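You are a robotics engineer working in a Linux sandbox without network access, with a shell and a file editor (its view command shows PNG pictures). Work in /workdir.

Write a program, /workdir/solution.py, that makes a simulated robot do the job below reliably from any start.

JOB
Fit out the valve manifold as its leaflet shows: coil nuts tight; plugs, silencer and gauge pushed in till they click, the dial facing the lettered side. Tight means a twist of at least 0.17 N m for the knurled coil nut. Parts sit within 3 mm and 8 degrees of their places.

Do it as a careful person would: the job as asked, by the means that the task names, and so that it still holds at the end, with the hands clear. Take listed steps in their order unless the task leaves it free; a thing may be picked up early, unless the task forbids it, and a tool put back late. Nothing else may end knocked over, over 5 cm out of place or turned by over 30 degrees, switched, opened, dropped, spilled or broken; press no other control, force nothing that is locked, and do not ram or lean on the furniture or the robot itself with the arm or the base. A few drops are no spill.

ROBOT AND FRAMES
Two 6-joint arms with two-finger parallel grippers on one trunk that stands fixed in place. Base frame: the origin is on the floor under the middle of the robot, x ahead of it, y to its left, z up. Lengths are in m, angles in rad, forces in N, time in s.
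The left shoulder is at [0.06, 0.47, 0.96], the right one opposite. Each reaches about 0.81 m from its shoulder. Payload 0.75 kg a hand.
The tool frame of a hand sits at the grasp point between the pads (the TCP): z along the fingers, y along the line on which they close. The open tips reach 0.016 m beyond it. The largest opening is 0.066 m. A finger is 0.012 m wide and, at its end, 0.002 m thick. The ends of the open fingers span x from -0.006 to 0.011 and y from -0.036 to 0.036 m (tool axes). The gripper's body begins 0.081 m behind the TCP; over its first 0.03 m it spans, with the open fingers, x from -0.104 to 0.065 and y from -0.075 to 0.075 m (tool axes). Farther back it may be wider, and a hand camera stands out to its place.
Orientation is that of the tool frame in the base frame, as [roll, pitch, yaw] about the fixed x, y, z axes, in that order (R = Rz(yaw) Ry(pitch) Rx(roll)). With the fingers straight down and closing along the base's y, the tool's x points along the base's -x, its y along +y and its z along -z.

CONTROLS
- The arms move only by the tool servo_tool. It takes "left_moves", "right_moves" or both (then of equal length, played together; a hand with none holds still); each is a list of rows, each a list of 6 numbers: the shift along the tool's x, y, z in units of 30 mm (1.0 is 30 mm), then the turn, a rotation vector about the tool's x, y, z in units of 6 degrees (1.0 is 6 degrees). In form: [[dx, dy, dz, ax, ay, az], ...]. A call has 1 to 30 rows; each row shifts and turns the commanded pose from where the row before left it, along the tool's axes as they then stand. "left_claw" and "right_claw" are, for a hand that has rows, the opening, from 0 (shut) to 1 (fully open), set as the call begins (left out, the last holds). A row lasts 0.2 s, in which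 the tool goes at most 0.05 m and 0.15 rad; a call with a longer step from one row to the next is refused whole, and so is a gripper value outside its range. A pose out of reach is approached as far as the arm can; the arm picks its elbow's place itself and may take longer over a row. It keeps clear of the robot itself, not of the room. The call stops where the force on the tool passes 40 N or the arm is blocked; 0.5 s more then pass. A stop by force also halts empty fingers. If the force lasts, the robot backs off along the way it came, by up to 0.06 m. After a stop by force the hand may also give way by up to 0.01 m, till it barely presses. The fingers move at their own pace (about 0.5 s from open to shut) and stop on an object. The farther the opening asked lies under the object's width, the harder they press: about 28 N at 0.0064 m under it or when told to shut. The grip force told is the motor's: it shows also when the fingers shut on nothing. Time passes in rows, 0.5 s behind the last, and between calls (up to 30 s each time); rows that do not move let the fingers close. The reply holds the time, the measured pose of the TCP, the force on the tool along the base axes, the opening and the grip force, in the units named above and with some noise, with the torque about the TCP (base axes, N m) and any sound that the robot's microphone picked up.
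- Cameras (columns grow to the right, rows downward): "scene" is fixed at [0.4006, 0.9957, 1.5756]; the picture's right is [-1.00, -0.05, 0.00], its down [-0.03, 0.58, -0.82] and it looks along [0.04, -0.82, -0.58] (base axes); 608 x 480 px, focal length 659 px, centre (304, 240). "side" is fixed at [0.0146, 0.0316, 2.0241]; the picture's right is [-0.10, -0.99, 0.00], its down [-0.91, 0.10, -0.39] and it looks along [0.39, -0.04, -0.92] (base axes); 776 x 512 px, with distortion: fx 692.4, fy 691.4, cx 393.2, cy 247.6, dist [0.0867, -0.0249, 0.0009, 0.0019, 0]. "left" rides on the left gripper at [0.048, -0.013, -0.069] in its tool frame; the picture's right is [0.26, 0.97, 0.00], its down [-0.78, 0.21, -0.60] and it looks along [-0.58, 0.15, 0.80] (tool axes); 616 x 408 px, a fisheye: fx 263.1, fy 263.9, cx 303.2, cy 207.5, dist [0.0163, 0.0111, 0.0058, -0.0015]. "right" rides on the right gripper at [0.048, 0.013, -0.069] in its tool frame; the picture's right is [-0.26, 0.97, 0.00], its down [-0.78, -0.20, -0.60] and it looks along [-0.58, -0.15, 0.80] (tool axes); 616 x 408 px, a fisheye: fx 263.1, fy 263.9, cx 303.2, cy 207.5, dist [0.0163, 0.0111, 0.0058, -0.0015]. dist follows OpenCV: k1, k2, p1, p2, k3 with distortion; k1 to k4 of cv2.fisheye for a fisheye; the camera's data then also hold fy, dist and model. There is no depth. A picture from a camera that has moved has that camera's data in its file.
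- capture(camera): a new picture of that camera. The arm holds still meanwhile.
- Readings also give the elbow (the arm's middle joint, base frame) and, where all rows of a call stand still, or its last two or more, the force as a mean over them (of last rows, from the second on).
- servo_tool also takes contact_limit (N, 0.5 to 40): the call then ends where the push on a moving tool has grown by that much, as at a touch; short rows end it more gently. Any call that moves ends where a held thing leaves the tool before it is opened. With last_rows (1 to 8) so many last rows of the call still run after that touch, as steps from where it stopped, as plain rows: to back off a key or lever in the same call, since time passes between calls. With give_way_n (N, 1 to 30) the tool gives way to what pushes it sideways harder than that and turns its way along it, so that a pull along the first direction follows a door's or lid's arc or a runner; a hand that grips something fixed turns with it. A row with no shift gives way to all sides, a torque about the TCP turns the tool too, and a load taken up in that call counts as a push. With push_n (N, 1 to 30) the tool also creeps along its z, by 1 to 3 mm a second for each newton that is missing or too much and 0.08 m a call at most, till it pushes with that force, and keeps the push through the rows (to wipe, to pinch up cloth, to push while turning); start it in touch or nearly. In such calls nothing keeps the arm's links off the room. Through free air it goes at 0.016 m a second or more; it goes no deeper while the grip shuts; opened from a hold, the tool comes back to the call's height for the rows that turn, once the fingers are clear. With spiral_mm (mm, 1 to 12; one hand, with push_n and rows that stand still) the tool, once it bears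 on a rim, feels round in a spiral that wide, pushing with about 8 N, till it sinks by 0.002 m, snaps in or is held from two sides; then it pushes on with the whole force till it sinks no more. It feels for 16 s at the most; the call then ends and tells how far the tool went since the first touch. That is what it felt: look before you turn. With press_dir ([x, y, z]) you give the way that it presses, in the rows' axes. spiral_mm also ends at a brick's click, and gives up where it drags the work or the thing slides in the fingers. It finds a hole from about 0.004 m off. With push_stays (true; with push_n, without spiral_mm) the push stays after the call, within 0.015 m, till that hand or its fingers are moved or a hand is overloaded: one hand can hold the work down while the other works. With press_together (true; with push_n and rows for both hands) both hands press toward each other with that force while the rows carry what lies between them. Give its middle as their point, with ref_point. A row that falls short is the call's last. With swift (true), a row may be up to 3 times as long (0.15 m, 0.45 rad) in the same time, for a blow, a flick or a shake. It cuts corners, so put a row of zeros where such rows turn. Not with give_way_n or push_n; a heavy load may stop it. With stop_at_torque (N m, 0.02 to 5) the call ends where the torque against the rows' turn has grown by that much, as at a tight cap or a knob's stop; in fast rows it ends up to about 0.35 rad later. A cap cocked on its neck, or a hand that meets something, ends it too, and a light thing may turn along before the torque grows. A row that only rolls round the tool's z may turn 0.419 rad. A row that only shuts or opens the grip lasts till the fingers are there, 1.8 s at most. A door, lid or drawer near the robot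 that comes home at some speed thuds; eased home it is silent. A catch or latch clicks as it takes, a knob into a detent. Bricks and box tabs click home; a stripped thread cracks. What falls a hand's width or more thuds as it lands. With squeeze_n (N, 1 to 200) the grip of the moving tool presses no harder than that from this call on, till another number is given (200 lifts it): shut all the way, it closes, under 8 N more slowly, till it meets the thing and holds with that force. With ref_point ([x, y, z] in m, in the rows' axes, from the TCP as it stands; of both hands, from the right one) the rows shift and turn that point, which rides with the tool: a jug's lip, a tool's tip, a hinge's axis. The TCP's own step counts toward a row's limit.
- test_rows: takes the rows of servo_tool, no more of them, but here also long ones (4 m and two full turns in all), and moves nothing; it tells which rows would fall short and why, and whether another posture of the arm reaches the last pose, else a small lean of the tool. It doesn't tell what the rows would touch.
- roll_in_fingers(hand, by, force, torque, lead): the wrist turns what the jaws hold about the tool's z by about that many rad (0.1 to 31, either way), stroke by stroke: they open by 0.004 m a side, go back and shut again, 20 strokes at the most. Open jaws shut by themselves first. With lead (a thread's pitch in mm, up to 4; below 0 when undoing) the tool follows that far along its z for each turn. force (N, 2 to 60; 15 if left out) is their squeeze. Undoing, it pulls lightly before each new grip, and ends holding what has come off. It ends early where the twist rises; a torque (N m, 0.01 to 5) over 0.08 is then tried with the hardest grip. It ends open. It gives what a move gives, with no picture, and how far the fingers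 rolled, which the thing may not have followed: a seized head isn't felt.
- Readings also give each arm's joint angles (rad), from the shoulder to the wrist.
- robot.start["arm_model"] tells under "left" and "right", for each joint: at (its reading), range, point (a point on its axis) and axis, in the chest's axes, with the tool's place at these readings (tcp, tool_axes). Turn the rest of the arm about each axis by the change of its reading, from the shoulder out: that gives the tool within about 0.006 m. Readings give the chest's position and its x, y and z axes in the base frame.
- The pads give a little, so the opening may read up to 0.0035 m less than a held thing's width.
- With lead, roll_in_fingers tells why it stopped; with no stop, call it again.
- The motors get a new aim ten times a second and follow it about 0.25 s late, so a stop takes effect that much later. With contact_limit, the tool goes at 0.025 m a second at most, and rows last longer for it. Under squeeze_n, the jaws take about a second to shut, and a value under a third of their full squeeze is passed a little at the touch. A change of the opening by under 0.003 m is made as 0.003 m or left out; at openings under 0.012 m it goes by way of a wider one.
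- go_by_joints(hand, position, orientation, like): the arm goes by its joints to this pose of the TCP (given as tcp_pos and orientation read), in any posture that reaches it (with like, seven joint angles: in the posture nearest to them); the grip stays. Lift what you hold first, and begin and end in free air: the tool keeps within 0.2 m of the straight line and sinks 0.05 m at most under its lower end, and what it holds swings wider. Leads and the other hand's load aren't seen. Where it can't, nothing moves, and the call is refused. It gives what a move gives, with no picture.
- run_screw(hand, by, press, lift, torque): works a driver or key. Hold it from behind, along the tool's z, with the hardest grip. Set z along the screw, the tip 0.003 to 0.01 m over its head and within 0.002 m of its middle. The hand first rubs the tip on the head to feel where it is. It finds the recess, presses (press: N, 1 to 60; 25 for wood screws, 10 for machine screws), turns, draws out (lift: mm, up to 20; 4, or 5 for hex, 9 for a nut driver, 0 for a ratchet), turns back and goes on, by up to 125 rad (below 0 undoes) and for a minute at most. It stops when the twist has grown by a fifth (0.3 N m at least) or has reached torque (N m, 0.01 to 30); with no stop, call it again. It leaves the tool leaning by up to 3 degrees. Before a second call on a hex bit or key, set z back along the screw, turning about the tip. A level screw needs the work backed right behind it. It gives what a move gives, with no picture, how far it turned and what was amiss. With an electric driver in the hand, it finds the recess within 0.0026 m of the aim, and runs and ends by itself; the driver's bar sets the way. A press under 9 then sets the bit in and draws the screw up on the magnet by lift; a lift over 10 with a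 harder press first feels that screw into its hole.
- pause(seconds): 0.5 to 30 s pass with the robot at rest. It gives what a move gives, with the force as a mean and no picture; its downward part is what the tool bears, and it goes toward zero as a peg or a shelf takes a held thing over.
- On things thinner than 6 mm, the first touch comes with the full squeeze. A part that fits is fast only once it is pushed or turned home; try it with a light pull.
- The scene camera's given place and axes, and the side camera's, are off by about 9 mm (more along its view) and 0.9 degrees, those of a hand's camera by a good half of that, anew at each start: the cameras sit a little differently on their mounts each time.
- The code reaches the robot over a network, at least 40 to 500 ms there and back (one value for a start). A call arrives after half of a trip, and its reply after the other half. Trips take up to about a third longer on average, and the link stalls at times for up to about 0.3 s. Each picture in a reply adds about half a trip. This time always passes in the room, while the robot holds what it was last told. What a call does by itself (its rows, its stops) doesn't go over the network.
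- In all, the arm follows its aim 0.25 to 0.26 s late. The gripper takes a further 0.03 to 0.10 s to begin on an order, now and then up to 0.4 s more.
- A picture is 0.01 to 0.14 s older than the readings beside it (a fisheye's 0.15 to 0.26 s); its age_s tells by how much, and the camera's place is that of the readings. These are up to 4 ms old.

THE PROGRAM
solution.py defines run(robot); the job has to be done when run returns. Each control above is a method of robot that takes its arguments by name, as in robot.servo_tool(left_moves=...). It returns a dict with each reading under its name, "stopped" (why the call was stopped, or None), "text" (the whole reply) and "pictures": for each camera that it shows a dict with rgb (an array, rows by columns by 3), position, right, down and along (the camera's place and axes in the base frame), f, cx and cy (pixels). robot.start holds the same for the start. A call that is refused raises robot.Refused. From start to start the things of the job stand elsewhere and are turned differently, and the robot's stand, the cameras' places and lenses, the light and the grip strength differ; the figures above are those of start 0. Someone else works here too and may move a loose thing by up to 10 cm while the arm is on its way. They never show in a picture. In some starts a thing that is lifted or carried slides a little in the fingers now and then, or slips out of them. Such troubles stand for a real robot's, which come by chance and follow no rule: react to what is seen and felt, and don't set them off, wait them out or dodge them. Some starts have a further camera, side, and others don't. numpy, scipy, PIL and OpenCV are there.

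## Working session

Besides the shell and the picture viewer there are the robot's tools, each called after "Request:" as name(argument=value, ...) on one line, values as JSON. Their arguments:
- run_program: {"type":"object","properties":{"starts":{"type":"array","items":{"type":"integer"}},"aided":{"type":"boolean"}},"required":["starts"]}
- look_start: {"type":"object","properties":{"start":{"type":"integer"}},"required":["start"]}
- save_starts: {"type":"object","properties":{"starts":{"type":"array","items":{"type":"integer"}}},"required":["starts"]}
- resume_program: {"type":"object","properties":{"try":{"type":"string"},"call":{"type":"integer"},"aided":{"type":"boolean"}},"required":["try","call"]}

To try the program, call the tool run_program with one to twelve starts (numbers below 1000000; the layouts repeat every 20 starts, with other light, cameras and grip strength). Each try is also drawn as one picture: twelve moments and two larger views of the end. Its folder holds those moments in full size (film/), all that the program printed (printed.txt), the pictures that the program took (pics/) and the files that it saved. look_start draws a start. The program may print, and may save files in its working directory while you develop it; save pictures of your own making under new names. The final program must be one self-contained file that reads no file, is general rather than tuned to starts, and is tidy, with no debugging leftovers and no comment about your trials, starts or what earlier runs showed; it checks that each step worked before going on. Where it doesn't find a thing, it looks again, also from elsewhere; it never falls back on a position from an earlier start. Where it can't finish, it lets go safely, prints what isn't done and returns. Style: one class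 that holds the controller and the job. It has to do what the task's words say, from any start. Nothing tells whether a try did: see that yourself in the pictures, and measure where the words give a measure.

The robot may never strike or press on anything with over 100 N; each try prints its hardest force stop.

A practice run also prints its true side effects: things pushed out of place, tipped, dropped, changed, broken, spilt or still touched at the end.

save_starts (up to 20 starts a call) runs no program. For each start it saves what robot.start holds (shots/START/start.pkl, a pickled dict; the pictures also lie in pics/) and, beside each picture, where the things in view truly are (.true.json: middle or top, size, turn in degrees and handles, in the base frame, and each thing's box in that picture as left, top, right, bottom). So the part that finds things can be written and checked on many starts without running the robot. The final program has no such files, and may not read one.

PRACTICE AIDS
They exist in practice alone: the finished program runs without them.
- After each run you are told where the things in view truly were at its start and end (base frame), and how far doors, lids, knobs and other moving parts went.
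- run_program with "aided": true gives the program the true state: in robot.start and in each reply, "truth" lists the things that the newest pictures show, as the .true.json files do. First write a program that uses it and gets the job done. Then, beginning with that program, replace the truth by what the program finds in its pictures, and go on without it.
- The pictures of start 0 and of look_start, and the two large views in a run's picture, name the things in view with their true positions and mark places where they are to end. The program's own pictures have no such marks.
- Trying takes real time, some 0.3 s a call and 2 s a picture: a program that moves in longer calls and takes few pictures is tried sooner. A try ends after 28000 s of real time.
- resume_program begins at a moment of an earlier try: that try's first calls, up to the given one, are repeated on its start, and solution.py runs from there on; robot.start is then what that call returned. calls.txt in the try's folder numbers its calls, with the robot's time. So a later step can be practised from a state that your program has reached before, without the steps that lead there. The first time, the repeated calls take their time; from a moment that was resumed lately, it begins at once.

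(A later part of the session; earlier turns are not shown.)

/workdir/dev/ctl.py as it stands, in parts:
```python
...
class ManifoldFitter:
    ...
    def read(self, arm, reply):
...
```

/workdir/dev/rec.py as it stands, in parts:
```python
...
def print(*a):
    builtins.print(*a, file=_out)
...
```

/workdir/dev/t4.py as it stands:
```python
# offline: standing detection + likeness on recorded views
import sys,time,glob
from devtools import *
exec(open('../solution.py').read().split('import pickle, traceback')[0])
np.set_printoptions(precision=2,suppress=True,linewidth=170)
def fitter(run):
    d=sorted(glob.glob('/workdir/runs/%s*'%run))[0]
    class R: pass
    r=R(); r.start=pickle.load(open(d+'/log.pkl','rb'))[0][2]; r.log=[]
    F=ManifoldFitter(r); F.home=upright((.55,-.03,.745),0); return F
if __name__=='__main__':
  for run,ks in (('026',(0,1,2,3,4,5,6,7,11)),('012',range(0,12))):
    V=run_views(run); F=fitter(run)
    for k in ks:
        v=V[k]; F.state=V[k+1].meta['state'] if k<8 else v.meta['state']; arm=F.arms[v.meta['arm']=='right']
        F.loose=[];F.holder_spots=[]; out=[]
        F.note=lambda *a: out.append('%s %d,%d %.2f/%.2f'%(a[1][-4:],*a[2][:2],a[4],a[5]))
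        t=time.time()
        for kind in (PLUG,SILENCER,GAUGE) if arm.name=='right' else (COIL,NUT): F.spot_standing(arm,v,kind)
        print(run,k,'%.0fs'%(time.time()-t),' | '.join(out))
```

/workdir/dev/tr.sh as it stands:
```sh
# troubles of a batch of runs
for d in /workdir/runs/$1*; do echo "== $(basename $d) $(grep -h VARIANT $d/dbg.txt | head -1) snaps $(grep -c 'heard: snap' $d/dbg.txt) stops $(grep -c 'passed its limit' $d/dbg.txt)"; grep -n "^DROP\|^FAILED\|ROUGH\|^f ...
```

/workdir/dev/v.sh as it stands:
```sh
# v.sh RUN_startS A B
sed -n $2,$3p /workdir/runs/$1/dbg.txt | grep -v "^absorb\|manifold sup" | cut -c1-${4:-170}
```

```bash
cd /workdir/dev; sh v.sh 040_start6 1297 1330 200; sh tr.sh 038 8
```

```text
plan True  6.9 [-0.    0.    0.04  0.    2.97 -0.  ] [ 0.6  -0.2   0.76] 0 -> [0.4  0.01 0.8 ] 0
 #719[2126] r servo 13 claw=0.81 p [ 596.5 -203.9  846.7] F [2 1 4] w 53.5 g 0 Tz -0.03 
fit228 gauge sup 0.88 0.99 118 [ 600.4  -205.07  766.54] [-0.03  0.03  1.06]
 #721[2130] r servo 10  p [ 598.8 -205.1  808.2] F [3 2 3] w 53.5 g 0 Tz -0.02 
fit229 gauge sup 0.91 0.97 118 [ 600.03 -204.86  766.68] [-0.02 -0.11  1.23]
   pick miss [-1.23 -0.21 -1.95 -0.04 -0.02  0.04]
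   pick miss [-1.23 -0.21 -1.95 -0.04 -0.02  0.04]
 #723[2133] r servo 4 claw=0.00 p [ 598.4 -205.4  806.9] F [2 2 7] w 38.6 g 33 Tz -0.01 
 #724[2136] r servo 5  p [ 599.1 -204.5  854. ] F [3 1 1] w 0.0 g 26 Tz 0.00 stopped in row 5 (right hand): the held thing left the tool; the commanded pose is now the
fitting the gauge in port P: the gauge slipped out of the fingers
 #725[2138] r servo 2 claw=0.24 p [ 598.9 -203.9  853.8] F [-10  -4   0] w 15.9 g 0 Tz 0.03 
 #726[2140] r servo 5  p [ 599.7 -204.1  901.6] F [ 1  0 -5] w 15.9 g 0 Tz -0.01 
 #727[2143] r servo 8 claw=1.00 p [ 517.2 -244.5  938. ] F [13  7  0] w 65.9 g 0 Tz -0.03 
spot gauge [ 643.35 -195.78  766.52] 0.09 0.33 0.69 80
spot gauge [ 688.73 -394.9   767.05] 0.11 0.15 0.39 109
spot gauge [ 663.11 -282.91  766.72] 0.04 0.13 0.46 58
spot gauge [766.86  83.1  768.85] 0.13 0.19 0.39 76
spot gauge [ 517.45 -362.16  766.63] 0.01 0.13 0.43 54
spot gauge [ 468.32 -140.94  766.48] 0.16 0.54 0.75 26
 #729[2153] r servo 9 claw=1.00 p [ 630.5 -209.2  855. ] F [3 1 4] w 65.9 g 0 Tz 0.05 
spot gauge [ 652.54 -205.49  767.29] 0.05 0.2 0.64 78
spot gauge [ 648.85 -204.86  766.41] 0.04 0.21 0.66 72
spot gauge [ 644.28 -258.49  766.38] 0.05 0.21 0.63 70
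spot gauge [ 636.92 -230.51  766.68] 0.03 0.2 0.49 54
spot gauge [ 637.84 -256.82  766.66] 0.01 0.26 0.69 55
spot gauge [ 637.89 -261.86  766.8 ] 0.06 0.25 0.7 57
fit230 gauge sup 0.82 0.94 127 [ 712.69 -199.04  748.06] [-46.77 -82.15 -46.29]
spot gauge [ 712.69 -199.04  748.06] 91.08 0.82 0.94 127
fitting the gauge in port P: the right hand can't take it where it lies
 #731[2185] r servo 2 claw=1.00 p [ 629.2 -211.4  847.7] F [-1 -1  2] w 65.9 g 0 Tz 0.00 
 #732[2187] r servo 5  p [ 628.9 -212.   894.2] F [ 0  0 -7] w 65.9 g 0 Tz -0.03 
 #733[2192] r servo 16  p [ 359.5 -419.4  993.8] F [10  2 -1] w 65.9 g 0 Tz 0.02 
 #734[2198] l servo 20 claw=1.00 p [524.5  -5.7 928.8] F [-17  18  -4] w 65.6 g 0 Tz 0.03 
spot gauge [ 641.36 -122.84  766.27] 0.04 0.35 0.62 85
== 038_start55  snaps 4 stops 2
191:fitting the coil 2: the coil isn't where it was
746:fitting the gauge in port P: the gauge lies where the hand can't take it
== 038_start56  snaps 4 stops 0
== 038_start57  snaps 4 stops 3
194:fitting the coil 2: the coil isn't where it was
== 038_start58  snaps 3 stops 2
694:fitting the gauge in port P: the gauge slipped out of the fingers
707:fitting the gauge in port P: the gauge lies where the hand can't take it
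720:fitting the gauge in port P: the gauge lies where the hand can't take it
733:fitting the gauge in port P: the gauge lies where the hand can't take it
746:fitting the gauge in port P: the gauge lies where the hand can't take it
759:fitting the gauge in port P: the gauge lies where the hand can't take it
772:fitting the gauge in port P: the gauge lies where the hand can't take it
785:fitting the gauge in port P: the gauge lies where the hand can't take it
== 038_start59  snaps 4 stops 0
== 038_start60  snaps 4 stops 0
== 038_start61  snaps 4 stops 0
== 038_start62  snaps 2 stops 0
197:fitting the coil 2: the coil slipped out of the fingers
650: #352 heard: pop
669:fitting the plug in port B: the plug lies where the hand can't take it
676:fitting the plug in port B: the plug lies where the hand can't take it
683:fitting the plug in port B: the plug lies where the hand can't take it
690:fitting the plug in port B: the plug lies where the hand can't take it
697:fitting the plug in port B: the plug lies where the hand can't take it
704:fitting the plug in port B: the plug lies where the hand can't take it
== 038_start63  snaps 4 stops 2
== 038_start64  snaps 4 stops 2
== 038_start65  snaps 4 stops 0
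== 038_start66  snaps 4 stops 2
```

```bash
cd /workdir/dev; cat t13.py | head -30; echo ------; cat t17.py; echo -----; sed -n 150,279p geo.py
```

```text
from t4 import *
import base64
def restore(run,ck):
    F0=fitter(run); return ManifoldFitter.restore(F0.robot, base64.b64encode(open(sorted(glob.glob('/workdir/runs/%s*'%run))[0]+'/ck_%s.pkl'%ck,'rb').read()))
if __name__=='__main__':
  for run,ck,kind,p,r in (('038_start58','silencerinportR',GAUGE,[604.27,-198.99,775.32],[49.97,79.06,-50.38]),('038_start62','pluginportA',PLUG,[393.16,-104.92,788.74],[24.65,88.87,-23.91])):
    F=restore(run,ck); arm=F.arms[1]
    F.loose=[q for q in F.loose if q.kind is not kind]
    part=Record(kind=kind,pose=frame(np.array(p)*MM,turn(np.array(r)*DEG)),seat=None,disturbed=True)
    print(part.pose, lowest(kind.shape,part.pose), F.state[12:], np.array(F.holder_spots))
    obst=F.solids(part)+moved(F.body,F.manifold())
    for w in F.grasps(part,0):
        tool=w.pose@w.grasp; hand=moved(hand_shape(w.width+.006),tool)
        if F.joints_for(arm,tool) is not None: print(w.rank,round(180-tilt(tool)/DEG),tool[:3,2],'gap %.1f'%(1e3*clearance(hand,obst)),'%.1f'%F.ease(arm,tool,w.width+.006,obst))
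------
from t13 import *
import sys
def show(F,arm,kind,pose,steps=4):
    for k in range(steps):
        F.loose=[q for q in F.loose if not getattr(q,'test',0)]
        part=loose_part(kind,pose,disturbed=True); part.test=1; F.loose.append(part)
        seat=next(s for s in F.seats[len(F.fitted):] if s.kind is kind)
        t=time.time()
        try: plan=F.plan_fit(arm,part,seat)
        except Trouble as e: print('   %.0fs'%(time.time()-t),e); return
        a,b=plan.pose@plan.grasp,plan.end@plan.grasp
        print('   %.0fs'%(time.time()-t),plan.direct,'ROUGH'*plan.rough,'%.0f'%plan.cost,'lean',round(180-tilt(a)/DEG),round(180-tilt(b)/DEG),a[:2,2],b[:2,2],'->',plan.end[:3,3],plan.end[:3,2])
        if plan.direct: return
        pose=plan.end
cases=[('039_start31','coilnut2',NUT,(.515,.22),2,0),('039_start31','coilnut2',NUT,(.58,.10),1,2),('039_start31','coilnut2',NUT,(.484,.059),0,2),
 ('039_start31','L',COIL,(.53,.056),5,2.6),('039_start31','L',COIL,(.53,.056),1,1),('039_start31','L',COIL,(.53,.056),3,-1),('039_start31','L',COIL,(.53,.056),4,-1),
 ('039_start31','R',PLUG,(.45,-.3),0,1),('039_start31','R',PLUG,(.45,-.3),0,4),('039_start31','pluginportB',SILENCER,(.45,-.3),0,2.5),('039_start31','pluginportB',SILENCER,(.335,-.045),0,2.5),
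 ('039_start31','silencerinportR',GAUGE,(.45,-.3),0,2.5),('039_start31','silencerinportR',GAUGE,(.45,-.3),1,.5),('039_start31','silencerinportR',GAUGE,(.45,-.3),2,4.5),('039_start31','silencerinportR',GAUGE,(.537,-.031),0,4.5)]
def one(c):
    import io,contextlib
    run,ck,kind,xy,r,yaw=cases[c]
    F=restore(run,ck); arm=F.arms[bool(kind.tube)]
    if kind is NUT or ck=='silencerinportR': F.loose=[q for q in F.loose if q.kind is not kind]
    if kind.tube and not F.holder_spots: F.holder_spots=[np.array([x,y,F.state[14]+.0197]) for x in (.52,.59) for y in (-.21,-.29)]
    if ck=='L': F.loose=[loose_part(k,upright((x,y,F.state[14]),0)) for k,x,ys in ((COIL,.57,(.19,.26)),(NUT,.49,(.128,.194,.26))) for y in ys]
    o=io.StringIO()
    with contextlib.redirect_stdout(o):
        print(kind.name,xy,r,yaw); show(F,arm,kind,resting(kind,kind.rests[r],np.r_[xy,F.state[14]],yaw))
    return o.getvalue()
if __name__=='__main__':
    from multiprocessing import Pool
    print(''.join(Pool(2).map(one,[int(a) for a in sys.argv[1:]] or range(len(cases)))))
-----
    anchors = np.vstack([foot, foot[:1], head[:1]])
    normals *= np.sign(np.sum(normals * (anchors - middle), 1))[:, None]
    rows = []
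    for i, j in enumerate(following):
        for a, b, other, smooth in ((foot[i], foot[j], -2, False), (head[i], head[j], -1, False),
                                    (foot[j], head[j], j, round_sides)):
            count = int(np.linalg.norm(b - a) / (spacing * MM) + 0.47)
            if other < 0 and round_sides:
                count = max(count, 1)
            for share in (np.arange(count) + 0.5) / max(count, 1):
                rows.append(np.r_[a + share * (b - a), unit(b - a), normals[i], normals[other],
                                  tint, UNSEEN if smooth else creases])
    planes = np.c_[normals, np.sum(normals * anchors, 1)]
    return Record(edges=np.array(rows).reshape(-1, 14), planes=planes, middle=middle, tint=tint,
                  radius=np.linalg.norm(np.vstack([foot, head]) - middle, axis=1).max())


def box(x, y, z, tint, **options):
    corners = [(x[0], y[0]), (x[1], y[0]), (x[1], y[1]), (x[0], y[1])]
    return solid([c + (z[0],) for c in corners], [c + (z[1],) for c in corners], tint, **options)


def drum(x, y, z, radius, tint, sides=32, lying=False, **options):
    """A cylinder or cone along z; lying, it runs along x, and x is then its height."""
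    angles = (np.arange(sides) + 0.5) * 2 * np.pi / sides
    rims = [np.c_[x + r * np.cos(angles), y + r * np.sin(angles), np.full(sides, level)]
            for r, level in zip(np.broadcast_to(radius, 2), z)]
    return solid(*[rim[:, ::-1] if lying else rim for rim in rims], tint, round_sides=sides > 8, **options)


def disc(x, y, z, radius, tint, **options):
    return drum(x, y, (z, z + 0.02), radius, tint, creases=UNSEEN, **options)


def moved(shape, pose):
    """The solids of a shape, carried into another frame."""
    axes, result = pose[:3, :3], []
    for part in shape:
        edges = part.edges.copy()
        edges[:, :12] = (edges[:, :12].reshape(-1, 3) @ axes.T).reshape(-1, 12)
        edges[:, :3] += pose[:3, 3]
        normals = part.planes[:, :3] @ axes.T
        result.append(Record(edges=edges, planes=np.c_[normals, part.planes[:, 3] + normals @ pose[:3, 3]],
                             middle=apply(pose, part.middle), radius=part.radius, tint=part.tint))
    return result


def entry(part, eye, sights, margin=0.0):
    """At what multiple of each sight from the eye it enters a solid, grown by a margin; infinite if it misses."""
    rate = sights @ part.planes[:, :3].T
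    share = (part.planes[:, 3] + margin - part.planes[:, :3] @ eye) / np.where(rate == 0, 1e-12, rate)
    enter = np.where(rate < 0, share, 0).max(1, initial=0)
    return np.where(enter < np.where(rate >= 0, share, np.inf).min(1, initial=np.inf), enter, np.inf)


def depths(shape, eye, sights, margin):
    """At what multiple of each sight from the eye it first enters one of the solids."""
    result, directions = np.full(len(sights), np.inf), unit(sights)
    for part in shape:
        offset = part.middle - eye
        near = np.flatnonzero(offset @ offset - (directions @ offset) ** 2 < (part.radius + 2 * abs(margin)) ** 2)
        result[near] = np.minimum(result[near], entry(part, eye, sights[near], margin))
    return result


def hidden(shape, eye, points, margin=-0.05 * MM):
    """Which points the solids, grown by a margin, hide from the eye."""
    return depths(shape, eye, points - eye, margin) < 1


def clearance(shape, others, most=10 * MM):
    """About how far two groups of solids stay apart, up to the most that matters."""
    gap = most
    for one in shape:
        for other in others:
            if np.linalg.norm(one.middle - other.middle) - one.radius - other.radius < gap:
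                gap = min(gap, *[(a.edges[::2, :3] @ b.planes[:, :3].T - b.planes[:, 3]).max(1).min()
                                 for a, b in ((one, other), (other, one))])
    return gap


def outline(view, shape, pose, covers=()):
    """The edge points of a shape (pose in the camera's frame) that the camera should see."""
    eye = inverse(pose)[:3, 3]
    edges = np.vstack([part.edges for part in shape])
    first = np.sum(edges[:, 6:9] * (eye - edges[:, :3]), 1) > 0
    second = np.sum(edges[:, 9:12] * (eye - edges[:, :3]), 1) > 0
    tints = np.where(first & second, edges[:, 13], edges[:, 12]).astype(int)
    keep = np.flatnonzero((first | second) & (tints != UNSEEN))
    keep = keep[in_picture(view, project(view, apply(pose, edges[keep, :3])))]
    keep = keep[~hidden(shape, eye, edges[keep, :3])]
    keep = keep[~hidden(covers, np.zeros(3), apply(pose, edges[keep, :3]), 1.0 * MM)]
    edges, tints = edges[keep], tints[keep]
    points = edges[:, :3]
    pixels = project(view, apply(pose, points))
    along = unit(project(view, apply(pose, points + 0.1 * MM * edges[:, 3:6])) - pixels)
    outward = project(view, apply(pose, points + 0.1 * MM * (edges[:, 6:9] + edges[:, 9:12]))) - pixels
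    normals = along[:, ::-1] * [1, -1]
    normals *= np.where(np.sum(normals * outward, 1) < 0, -1, 1)[:, None]
    distinct = np.ones(len(points), bool)
    for tint in (RED, BRASS):
        own = np.flatnonzero(tints == tint)
        if len(own):
            beyond = eye + 2 * rays(view, pixels[own] + 1.5 * normals[own]) @ pose[:3, :3]
            distinct[own] = ~hidden([part for part in shape if part.tint == tint], eye, beyond)
    return Record(points=points[distinct], pixels=pixels[distinct], normals=normals[distinct], tints=tints[distinct])


def edge_strength(view, seen, offsets):
    """How well the picture shows each expected edge, at offsets along its normal."""
    spots = seen.pixels[:, None] + seen.normals[:, None] * np.r_[offsets - 0.75, offsets + 0.75][:, None]
    layers = np.broadcast_to(seen.tints[:, None], spots.shape[:2])
    values = map_coordinates(view.channels, [layers, spots[..., 1], spots[..., 0]], order=1, mode="nearest")
    drop = values[:, :len(offsets)] - values[:, len(offsets):]
    drop = np.where(layers[:, :1] == ANY, np.abs(drop), drop)
    return drop / map_coordinates(view.contrast, seen.pixels.T[::-1], order=1, mode="nearest")[:, None]


def match_edges(view, seen, reach):
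    """For each expected edge point: how far off the picture's edge lies, and how clear it is."""
    offsets = np.arange(-reach - 0.5, reach + 0.51, 0.5)
    strength = edge_strength(view, seen, offsets)
    inner = strength[:, 1:-1]
    peaks = (inner >= strength[:, :-2]) & (inner > strength[:, 2:]) & (inner > 0.7)
    merit = np.where(peaks, np.sqrt(np.abs(inner)) * np.exp(-0.5 * (offsets[1:-1] / reach) ** 2), 0)
    best = merit.argmax(1) + 1
    index = np.arange(len(best))
    before, top, after = (strength[index, best + k] for k in (-1, 0, 1))
    fine = 0.25 * (before - after) / np.minimum(before - 2 * top + after, -1e-6)
    return offsets[best] + np.clip(fine, -0.25, 0.25), np.where(merit.max(1) > 0, np.clip(top / 3, 0, 1), 0)
```

View /workdir/runs/040_start6/fit230.jpg

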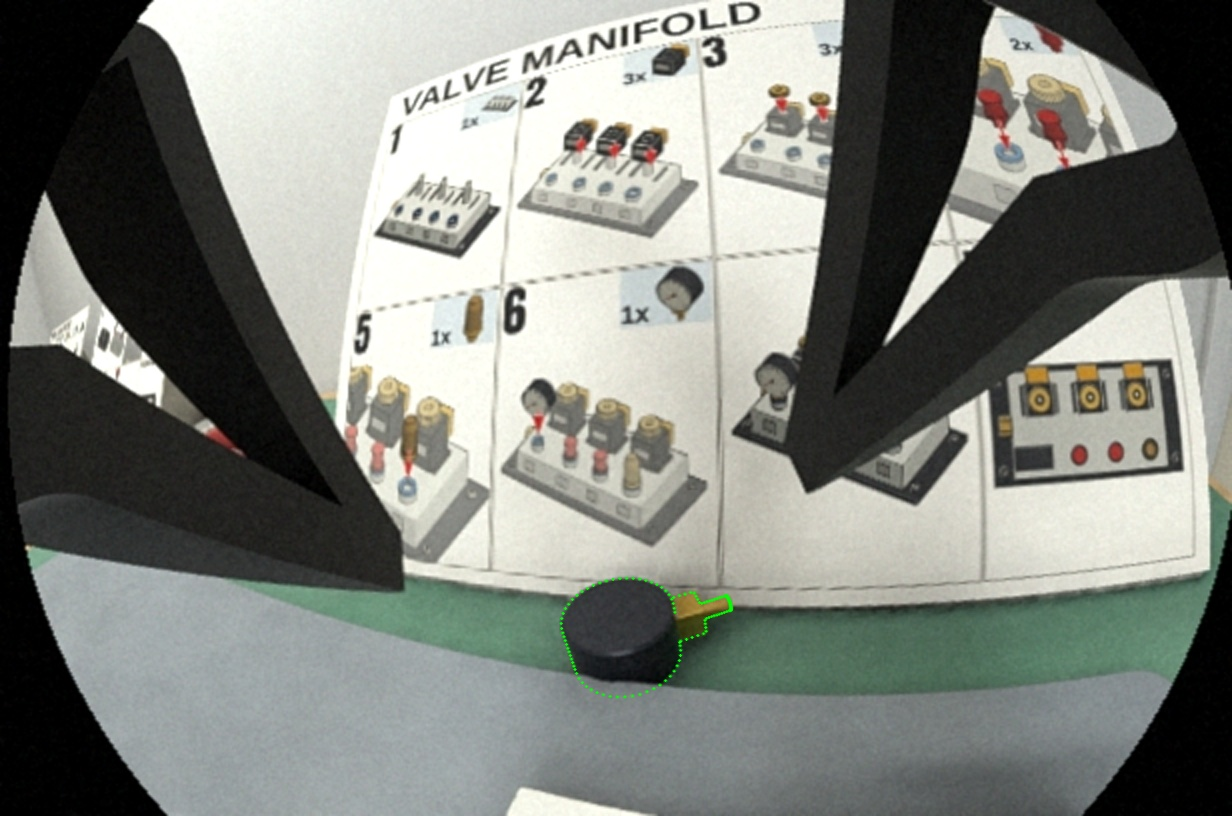

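```bash
cd /workdir/runs; python3 - <<'E'
import re,glob
for d in sorted(glob.glob('040_*')):
    L=open(d+'/dbg.txt').read().split('\n'); out=[]
    start=None
    for i,l in enumerate(L):
        if l.startswith('fitting') or l.startswith('CHECKPOINT'):
            if start is not None and ('sees none' in l or "can't take" in l):
                seg=L[start:i]; out.append('X(%s:%dmv,%dff)'%(l.split()[2][:3],sum('claw=1.00' in s for s in seg),sum(s.startswith('fit') and 'manifold' not in s and 'seated' not in s and 'held' not in s and not s.startswith('fitting') for s in seg)))
            start=i+1
        elif l.startswith('plan') and start is not None:
            seg=L[start:i]; n=sum('claw=1.00' in s for s in seg)
            ff=sum(s.startswith('fit') and 'manifold' not in s and 'seated' not in s and 'held' not in s for s in seg)
            if n>2 or ff>1: out.append('ok(%dmv,%dff)'%(n,ff))
            start=None
    print(d,' '.join(out))
E
grep -h "CHECKPOINT" 040_start31/dbg.txt | tr '\n' ';'; echo; grep -h "CHECKPOINT" 040_start40/dbg.txt | tr '\n' ';'; ls -la --time-style=full-iso 040_*/dbg.txt | awk '{print $7,$9}'
```

```text
040_start1 ok(4mv,1ff) ok(16mv,0ff) X(plu:14mv,0ff) X(plu:5mv,4ff) X(plu:14mv,0ff) ok(8mv,6ff) X(plu:3mv,3ff) X(plu:14mv,0ff) ok(4mv,1ff) ok(41mv,33ff) ok(3mv,4ff) ok(2mv,2ff) ok(4mv,1ff)
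040_start16 ok(4mv,1ff) ok(4mv,1ff) ok(4mv,1ff) X(plu:16mv,0ff) X(plu:16mv,2ff) X(plu:14mv,0ff) X(plu:16mv,2ff) X(plu:14mv,0ff) X(sil:21mv,8ff) X(sil:15mv,2ff) X(sil:11mv,4ff) X(sil:16mv,2ff) X(sil:24mv,20ff) ok(4mv,1ff) ok(4mv,0ff)
040_start2 ok(4mv,1ff) ok(4mv,1ff) ok(5mv,1ff)
040_start23 ok(4mv,1ff) ok(4mv,1ff) ok(4mv,1ff) ok(5mv,1ff) ok(18mv,13ff) ok(4mv,1ff) ok(25mv,14ff) ok(26mv,17ff) ok(12mv,11ff)
040_start27 ok(4mv,1ff) ok(4mv,1ff) ok(4mv,1ff) ok(3mv,0ff) ok(4mv,1ff) ok(4mv,1ff)
040_start31 ok(4mv,1ff) ok(8mv,7ff) ok(4mv,1ff)
040_start4 ok(4mv,1ff) ok(4mv,1ff) ok(4mv,1ff) ok(29mv,20ff) X(gau:51mv,42ff) X(gau:46mv,51ff)
040_start40 ok(4mv,1ff) ok(4mv,1ff) ok(4mv,1ff) ok(4mv,1ff) X(sil:35mv,33ff) X(sil:36mv,42ff) X(sil:39mv,39ff) X(sil:36mv,38ff) X(sil:37mv,33ff)
040_start58 X(coi:7mv,5ff) X(coi:7mv,5ff) ok(4mv,1ff) ok(4mv,1ff) ok(4mv,1ff) ok(4mv,1ff) ok(4mv,1ff) X(gau:4mv,0ff) ok(7mv,5ff)
040_start6 ok(4mv,1ff) ok(8mv,7ff) ok(8mv,7ff) ok(4mv,1ff) ok(4mv,1ff) ok(4mv,1ff) X(gau:2mv,1ff) X(gau:39mv,38ff) X(gau:2mv,1ff) X(gau:37mv,34ff) X(gau:2mv,1ff)
040_start62 ok(16mv,0ff) ok(19mv,3ff) X(plu:14mv,0ff) X(plu:8mv,6ff) X(plu:14mv,0ff) ok(5mv,4ff) X(plu:6mv,7ff) X(plu:14mv,0ff) ok(11mv,5ff) X(gau:2mv,1ff) ok(11mv,10ff) ok(11mv,13ff) ok(12mv,12ff)
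040_start9 ok(4mv,1ff) ok(8mv,5ff) ok(4mv,1ff) ok(3mv,0ff) ok(4mv,1ff) ok(38mv,41ff) ok(3mv,2ff) X(sil:42mv,49ff) X(sil:42mv,50ff) X(sil:41mv,43ff)
CHECKPOINT a call 20 clock 1880;CHECKPOINT L call 57 clock 2036;CHECKPOINT coil1 call 104 clock 2176;CHECKPOINT coil2 call 121 clock 2223;CHECKPOINT coil3 call 139 clock 2276;CHECKPOINT coilnut1 call 255 clock 2686;CHECKPOINT coilnut2 call 309 clock 2869;CHECKPOINT coilnut3 call 362 clock 3018;CHECKPOINT R call 391 clock 3109;CHECKPOINT pluginportA call 452 clock 3328;CHECKPOINT pluginportB call 470 clock 3384;CHECKPOINT silencerinportR call 486 clock 3431;CHECKPOINT gaugeinportP call 502 clock 3483;
CHECKPOINT a call 20 clock 1942;CHECKPOINT L call 57 clock 2084;CHECKPOINT coil1 call 144 clock 2379;CHECKPOINT coil2 call 160 clock 2422;CHECKPOINT coil3 call 176 clock 2468;CHECKPOINT coilnut1 call 230 clock 2604;CHECKPOINT coilnut2 call 304 clock 2816;CHECKPOINT coilnut3 call 358 clock 2958;CHECKPOINT R call 387 clock 3037;CHECKPOINT pluginportA call 453 clock 3279;CHECKPOINT pluginportB call 471 clock 3335;CHECKPOINT L call 676 clock 6785;CHECKPOINT R call 857 clock 39;CHECKPOINT silencerinportR call 932 clock 921;CHECKPOINT gaugeinportP call 956 clock 975;05:49:05.481983804 040_start1/dbg.txt
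05:52:39.305983804 040_start16/dbg.txt
04:39:17.445983804 040_start2/dbg.txt
06:31:28.065983804 040_start23/dbg.txt
04:51:59.974499288 040_start27/dbg.txt
04:38:06.853983804 040_start31/dbg.txt
06:58:06.465983804 040_start4/dbg.txt
06:42:59.237983804 040_start40/dbg.txt
05:31:27.625983804 040_start58/dbg.txt
06:46:18.697983804 040_start6/dbg.txt
06:20:46.969983804 040_start62/dbg.txt
06:56:08.589983804 040_start9/dbg.txt
```

```bash
cd /workdir/runs; for s in 2 23 27 31 58 62 6 16; do echo "== $s"; grep -n "passed its limit" 040_start$s/dbg.txt | cut -c1-120; done; cd ../dev; sh v.sh 040_start6 1032 1147 150 | grep -v "held change\|^fit\|line" | head -70
```

```text
== 2
== 23
1881: #820[3189] r servo 15  p [416.8  -8.5 849.2] F [4 4 4] w 36.0 g 0 Tz 0.04 stopped in row 4 (right hand): the force
1882:fitting the gauge in port P: the right arm was stopped: stopped in row 4 (right hand): the force on the tool passed
== 27
794: #446[1085] r servo 8  p [ 527.7 -327.5  784.9] F [-6 -2  2] w 28.3 g 1 Tz 0.00 stopped in row 8 (right hand): the f
795:fitting the plug in port B: the right arm was stopped: stopped in row 8 (right hand): the force on the tool passed i
829: #464[1124] r servo 10 push_n=30.00 p [410.3 -61.2 809.6] F [-2 -2  6] w 12.6 g 33 Tz 0.00 stopped in row 10 (right 
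856: #476[1146] r servo 10 push_n=30.00 p [408.6 -65.5 815.8] F [-1 -1  2] w 12.3 g 33 Tz 0.02 stopped in row 8 (right h
== 31
== 58
352: #171[466] r servo 2 claw=0.00 p [371.7  37.4 805.7] F [-2 -2  0] w 18.5 g 33 Tz -0.12 stopped in row 1 (right hand)
== 62
429: #239[541] l servo 7  p [401.1 237.8 767.6] F [-2  2  8] w 38.0 g 0 Tz -0.12 stopped in row 6 (left hand): the force
430:fitting the coil nut 3: the left arm was stopped: stopped in row 6 (left hand): the force on the tool passed its lim
450: #255[579] l servo 7  p [402.9 238.5 767.7] F [-3  1  7] w 38.0 g 0 Tz -0.16 stopped in row 6 (left hand): the force
451:fitting the coil nut 3: the left arm was stopped: stopped in row 6 (left hand): the force on the tool passed its lim
654: #372[837] r servo 10 push_n=30.00 p [398.1 -41.1 816.8] F [-5 -6  1] w 12.4 g 33 Tz 0.03 stopped in row 10 (right h
== 6
== 16
942: #504[1163] r servo 10 push_n=30.00 p [400.4 -86.7 819.9] F [3 2 3] w 12.2 g 33 Tz 0.05 stopped in row 10 (right han
1753: #958[2525] l servo 7  p [396.9  12.4 807.6] F [ 4 -5  0] w 0.0 g 26 Tz 0.15 stopped in row 5 (left hand): the forc
1754: #958[2525] r servo 7  p [ 397.  -132.9  804.8] F [-2 -2 -1] w 0.0 g 26 Tz -0.11 stopped in row 5 (left hand): the 
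plan True  3.21 [-0.    0.    0.02  0.    3.14  0.  ] [ 0.4  -0.09  0.8 ] 1 -> [ 0.4  -0.09  0.8 ] 0
 #590[1824] r servo 25 claw=0.42 p [395.4 -87.1 852.1] F [-3 -3  3] w 27.5 g 0 Tz 0.03 
 #592[1828] r servo 8  p [398.3 -86.4 824.6] F [1 2 4] w 27.5 g 0 Tz -0.07 
   pick miss [-1.15 -0.71 -3.54  0.47 -0.23 -0.2 ]
 #594[1831] r servo 3  p [397.1 -85.8 820.7] F [2 2 4] w 27.5 g 0 Tz 0.00 
   pick miss [-0.69  0.51  0.39  0.08 -0.2  -0.24]
 #595[1833] r servo 4 claw=0.00 p [397.2 -86.2 819.9] F [2 2 7] w 12.7 g 33 Tz 0.00 
 #596[1836] r servo 10 push_n=28.00 p [400.3 -82.8 819.6] F [-2 -1 31] w 12.7 g 33 Tz 0.00 
 #597[1837] r servo 6 contact_limit=1.00 p [400.5 -82.4 819.2] F [-1  1  1] w 12.4 g 33 Tz 0.04 stopped in row 2 (right hand): the force on the tool c
   felt [ 3.79  4.48 -0.16]
 #598[1840] r servo 10 push_n=30.00 p [405.4 -76.8 818.6] F [-3 -4 33] w 12.4 g 33 Tz -0.04 
 #599[1842] r servo 6 contact_limit=1.00 p [405.3 -76.7 818.4] F [0 0 1] w 12.4 g 33 Tz 0.02 stopped in row 3 (right hand): the force on the tool chan
   felt [ 9.25 11.02 -0.91]
 #600[1844] r servo 6  p [398.  -86.1 828.1] F [-7 -9 -1] w 12.4 g 33 Tz 0.00 
   at [ 0.96 -0.04  8.77]
 #601[1846] r servo 5  p [397.9 -85.9 873.7] F [ 0  0 -7] w 12.4 g 33 Tz 0.02 
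 #602[1848] r servo 4  p [396.7 -84.6 872.4] F [-7 -8  0] w 12.4 g 33 Tz -0.04 
 #604[1852] r servo 9  p [399.5 -85.2 845.1] F [2 2 4] w 12.4 g 33 Tz 0.01 
   at [ 1.67 -0.22 24.92]
 #606[1856] r servo 3  p [397.2 -85.4 837.1] F [-4 -6  2] w 12.4 g 33 Tz 0.02 
   at [-0.42 -0.42 16.29]
 #607[1857] r servo 4  p [397.5 -85.9 826.6] F [ 0 -2  4] w 12.4 g 33 Tz 0.01 
   at [-0.01 -1.02  5.78]
 #608[1859] r servo 2  p [396.8 -84.7 822.7] F [2 1 4] w 12.4 g 33 Tz 0.00 
   at [-0.55  0.36  1.88]
 #609[1862] r servo 10 push_n=28.00 p [397.2 -84.4 819.3] F [ -9 -12  29] w 12.4 g 33 Tz 0.06 
 #610[1863] r servo 6 contact_limit=1.00 p [397.3 -84.5 819.1] F [-2 -1  2] w 12.4 g 32 Tz 0.06 stopped in row 3 (right hand): the force on the tool c
   felt [ 0.08  0.83 -1.75]
 #611[1866] r servo 10 push_n=30.00 p [397.7 -84.2 819.2] F [ -9 -10  33] w 12.4 g 33 Tz -0.02 
 #612[1868] r servo 6 contact_limit=1.00 p [397.2 -84.8 819.1] F [-5 -5  0] w 12.4 g 33 Tz -0.01 stopped in row 3 (right hand): the force on the tool 
   felt [ 0.2   0.83 -1.73]
 #613[1870] r servo 4  p [398.3 -84.  832.8] F [-10 -11   1] w 12.4 g 33 Tz 0.03 
   at [ 0.73  0.89 11.94]
 #614[1872] r servo 5  p [400.3 -83.1 876.3] F [ 2  0 -6] w 12.4 g 33 Tz 0.02 
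 #615[1874] r servo 4  p [396.5 -86.  874.5] F [-2 -2  2] w 12.4 g 33 Tz 0.01 
 #617[1878] r servo 9  p [397.4 -84.2 843. ] F [-4 -4  2] w 12.4 g 33 Tz 0.02 
   at [-0.84  0.42 22.41]
 #619[1881] r servo 2  p [399.7 -82.  843.3] F [-10 -10   0] w 12.4 g 33 Tz -0.02 
   at [ 0.57  1.19 20.57]
 #620[1883] r servo 5  p [399.  -84.8 829.8] F [2 2 4] w 12.4 g 33 Tz -0.02 
   at [-0.05 -1.86  7.  ]
 #621[1885] r servo 3  p [398.4 -83.9 823.8] F [2 1 5] w 12.4 g 33 Tz -0.01 
   at [-0.6  -0.78  0.99]
 #622[1888] r servo 10 push_n=28.00 p [398.3 -83.8 819. ] F [-4 -6 30] w 12.4 g 33 Tz -0.02 
 #623[1890] r servo 6 contact_limit=1.00 p [398.1 -83.8 818.9] F [-1  0  3] w 12.4 g 33 Tz 0.00 stopped in row 3 (right hand): the force on the tool c
   felt [-0.66 -0.45 -3.84]
 #624[1892] r servo 10 push_n=30.00 p [398.4 -83.6 818.9] F [ -8 -10  33] w 12.4 g 33 Tz -0.03 
 #625[1894] r servo 6 contact_limit=1.00 p [397.8 -84.1 819. ] F [-4 -4 -1] w 12.4 g 33 Tz 0.01 stopped in row 3 (right hand): the force on the tool c
   felt [-0.78 -0.46 -3.75]
 #626[1896] r servo 4  p [399.9 -82.1 831.8] F [ -9 -10   0] w 12.4 g 33 Tz -0.06 
   at [0.84 0.95 9.02]
 #627[1898] r servo 5  p [401.6 -81.2 877. ] F [ 0 -1 -6] w 12.4 g 33 Tz -0.03 
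 #628[1900] r servo 4  p [397.1 -84.8 873.9] F [1 2 4] w 12.4 g 33 Tz 0.03 
 #630[1904] r servo 9  p [398.1 -83.9 843.2] F [0 2 5] w 12.4 g 33 Tz 0.00 
   at [-0.51  0.24 23.27]
 #632[1907] r servo 2  p [399.  -82.4 839.1] F [ -9 -10   2] w 12.4 g 33 Tz -0.03 
   at [ 0.35  1.58 18.64]
 #634[1910] r servo 3  p [399.7 -82.6 837.5] F [1 2 4] w 12.4 g 33 Tz 0.00 
   at [ 1.24  1.29 17.52]
 #636[1913] r servo 2  p [399.2 -84.4 835.2] F [10 12 -2] w 12.4 g 33 Tz 0.01 
   at [ 0.64 -0.71 14.33]
 #637[1914] r servo 3  p [398.5 -83.9 828.9] F [2 1 4] w 12.4 g 33 Tz 0.01 
   at [ 0.19 -0.04  8.09]
 #638[1916] r servo 3  p [398.4 -83.7 822.6] F [-5 -7  2] w 12.4 g 33 Tz 0.06 
   at [-0.02  0.06  1.71]
 #639[1919] r servo 10 push_n=28.00 p [400.2 -81.8 819.4] F [ -6 -10  30] w 12.4 g 33 Tz 0.05 
 #640[1921] r servo 6 contact_limit=1.00 p [398.4 -83.5 820. ] F [-8 -8 -1] w 12.4 g 34 Tz 0.01 stopped in row 3 (right hand): the force on the tool c
   felt [ 0.02  0.35 -0.83]
 #641[1924] r servo 10 push_n=30.00 p [400.2 -81.2 819.5] F [-15 -18  28] w 12.4 g 33 Tz 0.00 
 #642[1925] r servo 6 contact_limit=1.00 p [400.1 -81.1 819.3] F [0 1 1] w 12.4 g 33 Tz 0.00 stopped in row 2 (right hand): the force on the tool chan
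```

```bash
cd /workdir/dev; sh v.sh 040_start6 1238 1255 200 | grep -v "held change\|^fit\|line"; grep -n "^PLUG\|^SILENCER\|^GAUGE\|^COIL\|^NUT" -A7 vis.py | sed -n 1,75p
```

```text
plan True  2.74 [-0.    0.    0.02  0.    3.14  0.  ] [ 0.4  -0.08  0.8 ] 0 -> [ 0.4  -0.08  0.8 ] 0
 #691[2065] r servo 24 claw=0.42 p [396.8 -84.  854.4] F [1 2 4] w 27.0 g 0 Tz -0.02 
 #693[2069] r servo 8  p [398.8 -84.1 824.7] F [2 2 4] w 27.0 g 0 Tz -0.05 
   pick miss [-0.38 -0.91 -1.79  0.48 -0.3  -0.45]
   pick miss [-0.38 -0.91 -1.79  0.48 -0.3  -0.45]
 #695[2072] r servo 4 claw=0.00 p [398.8 -83.9 823. ] F [-2 -3  6] w 13.2 g 33 Tz 0.00 
 #696[2075] r servo 10 push_n=28.00 p [399.4 -83.4 821.8] F [-5 -7 31] w 13.2 g 33 Tz 0.00  heard: snap
 #697[2076] r servo 6 contact_limit=1.00 p [399.1 -83.5 821.6] F [-1 -2  2] w 13.0 g 33 Tz -0.06 stopped in row 2 (right hand): the force on the tool changed by as much as was asked; the 
   felt [0.6  0.71 0.38]
 #698[2078] r servo 2 claw=0.44 p [399.4 -83.9 821.6] F [-1 -1  0] w 28.9 g 0 Tz 0.00 
 #699[2080] r servo 5  p [400.  -84.  867.9] F [ 1 -1 -6] w 28.9 g 0 Tz -0.03 
SEATED plug in port B [-0.24  0.16 -0.42  0.01 -0.53 -0.07]
CHECKPOINT pluginportB call 700 clock 5646
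166:COIL = part_kind("coil", 3, coil_shape(), DARK, [(0, 0, 29.5), (180, 0, 29.5), (90, 6.8, 45), (-90, 6.8, 45)],
167-                 [(0, 0), (90, 0), (-90, 0), (0, -90), (0, 90), (180, 0)],
168-                 height=36, radius=16, waits=0, meets=45, waist=21)
169:NUT = part_kind("coil nut", 3, nut_shape(), BRASS, [(0, 0, 24)], [(0, 0), (0, 90), (0, 180)],
170-                height=13.3, radius=12, waits=0, meets=9, waist=8)
171:PLUG = part_kind("plug", 2, plug_shape(), RED, [(0, 0, 14)], [(0, 90)], tube=3.9, pushes=(25, 28, 30),
172-                 height=20, radius=7, waits=19.7, meets=11, waist=10.5)
173:SILENCER = part_kind("silencer", 1, silencer_shape(), BRASS, [(0, 0, 16.7)], [(0, 92)], tube=4.9, pushes=(22, 24, 30),
174-                     height=35.6, radius=8.5, waits=19.7, meets=11, waist=15)
175:GAUGE = part_kind("gauge", 1, gauge_shape(), DARK, [(0, 0, 39.7), (180, 0, 39.7), (90, 0, 21.5), (-90, 0, 21.5)],
176-                  [(0, 90), (0, -90), (65, 0), (-65, 0)], tube=2.9, pushes=(18, 14, 17),
177-                  height=49.4, radius=17, waits=19.7, meets=11, waist=28)
178-
179-
180:COIL.upended, NUT.upended = (frame((0, 0, z * MM), turn([np.pi, 0, 0])) for z in (36.05, 15.6))
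181-
182-
183-def setups(hand):
184-    """The pairs of hand and station with which to go at a seat: this hand at its own station and, if that
185-    can't see or take the part, the other hand, and then both with the manifold out of the way."""
186-    return [(hand, hand), (1 - hand, hand), (hand, 1 - hand), (1 - hand, 1 - hand), (hand, hand)]
187-
```

```bash
cd /workdir/runs; python3 - <<'E'
import re,glob
for d in sorted(glob.glob('03[89]_*')+glob.glob('040_*')):
    L=open(d+'/dbg.txt').read().split('\n'); out=[]
    for i,l in enumerate(L):
        if l.startswith('CHECKPOINT') and ('port' in l): out.append('|')
        m=re.search(r'push_n=(\d+)',l)
        if m and int(m.group(1))>8:
            F=re.search(r'F \[\s*(-?\d+)\s+(-?\d+)\s+(-?\d+)\]',l)
            out.append(m.group(1)+('s' if 'spiral' in l else '')+('!' if 'snap' in l else '')+('S' if 'passed' in l else ''))
        elif 'snap' in l: out.append('!')
    print(d[:3],d[9:],' '.join(out))
E
```

```text
038 55 25s 28! | 25s 28! | 22s! | 18s! |
038 56 25s! | 25s! | 22s! | 18s! |
038 57 25s 28 30S 25s 28! | 25s 28! | 22s! | 18s! |
038 58 25s! | 25s! | 22s! |
038 59 25s 28! | 25s 28! | 22s! | 18s! |
038 60 25s! | 25s 28 30! | 22s! | 18s! |
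038 61 25s! | 25s! | 22s! | 18s! |
038 62 25s! | 25s 28!
038 63 25s! | 25s! | 22s! | 18s! |
038 64 25s! | 25s 28! | 22s! | 18s! |
038 65 25s! | 25s! | 22s! | 18s! |
038 66 25s 28! | 25s 28 30 25s! | 22s! | 18s! |
039 1 28! | 28! | 24! | 18s! |
039 16 
039 2 28! | 28! | | 18s! |
039 23 | | | 14! |
039 27 28! | 25s! | 22s! | 14! |
039 31 25s! | 25s! | 24! | 18s! |
039 4 | | 22s! | |
039 40 28! | | | 18s! |
039 58 25s 28 30 28! | | 22s! | 14! |
039 6 | 25s! | 22s! | |
039 62 28 30! | 28! | | 18s! |
039 9 28 30 28 30 25s! | 25s! | 24! | 14 14 |
040 1 28! | | | 14! |
040 16 28! | 28 30S | | 14! |
040 2 25s! | 28! | 24! | 14 17 14 17 18s! |
040 23 28! | 28! | 24! | 14 17! |
040 27 25s! | 28 30S 28 30S 28! | 22s! | 14! |
040 31 28! | 28! | 22s! | 18s! |
040 4 28! | 28! | 22s! | 14 17
040 40 28! | 28! | | 14! |
040 58 25s 28! | 28! | 24! | 14 17 18s 14 17 18s! |
040 6 28! | 28 30 28 30 28 30 28 30 28! | 22s! | |
040 62 28 30S 28! | | 22s! | 18s 14! |
040 9 25s! | 28! |
```

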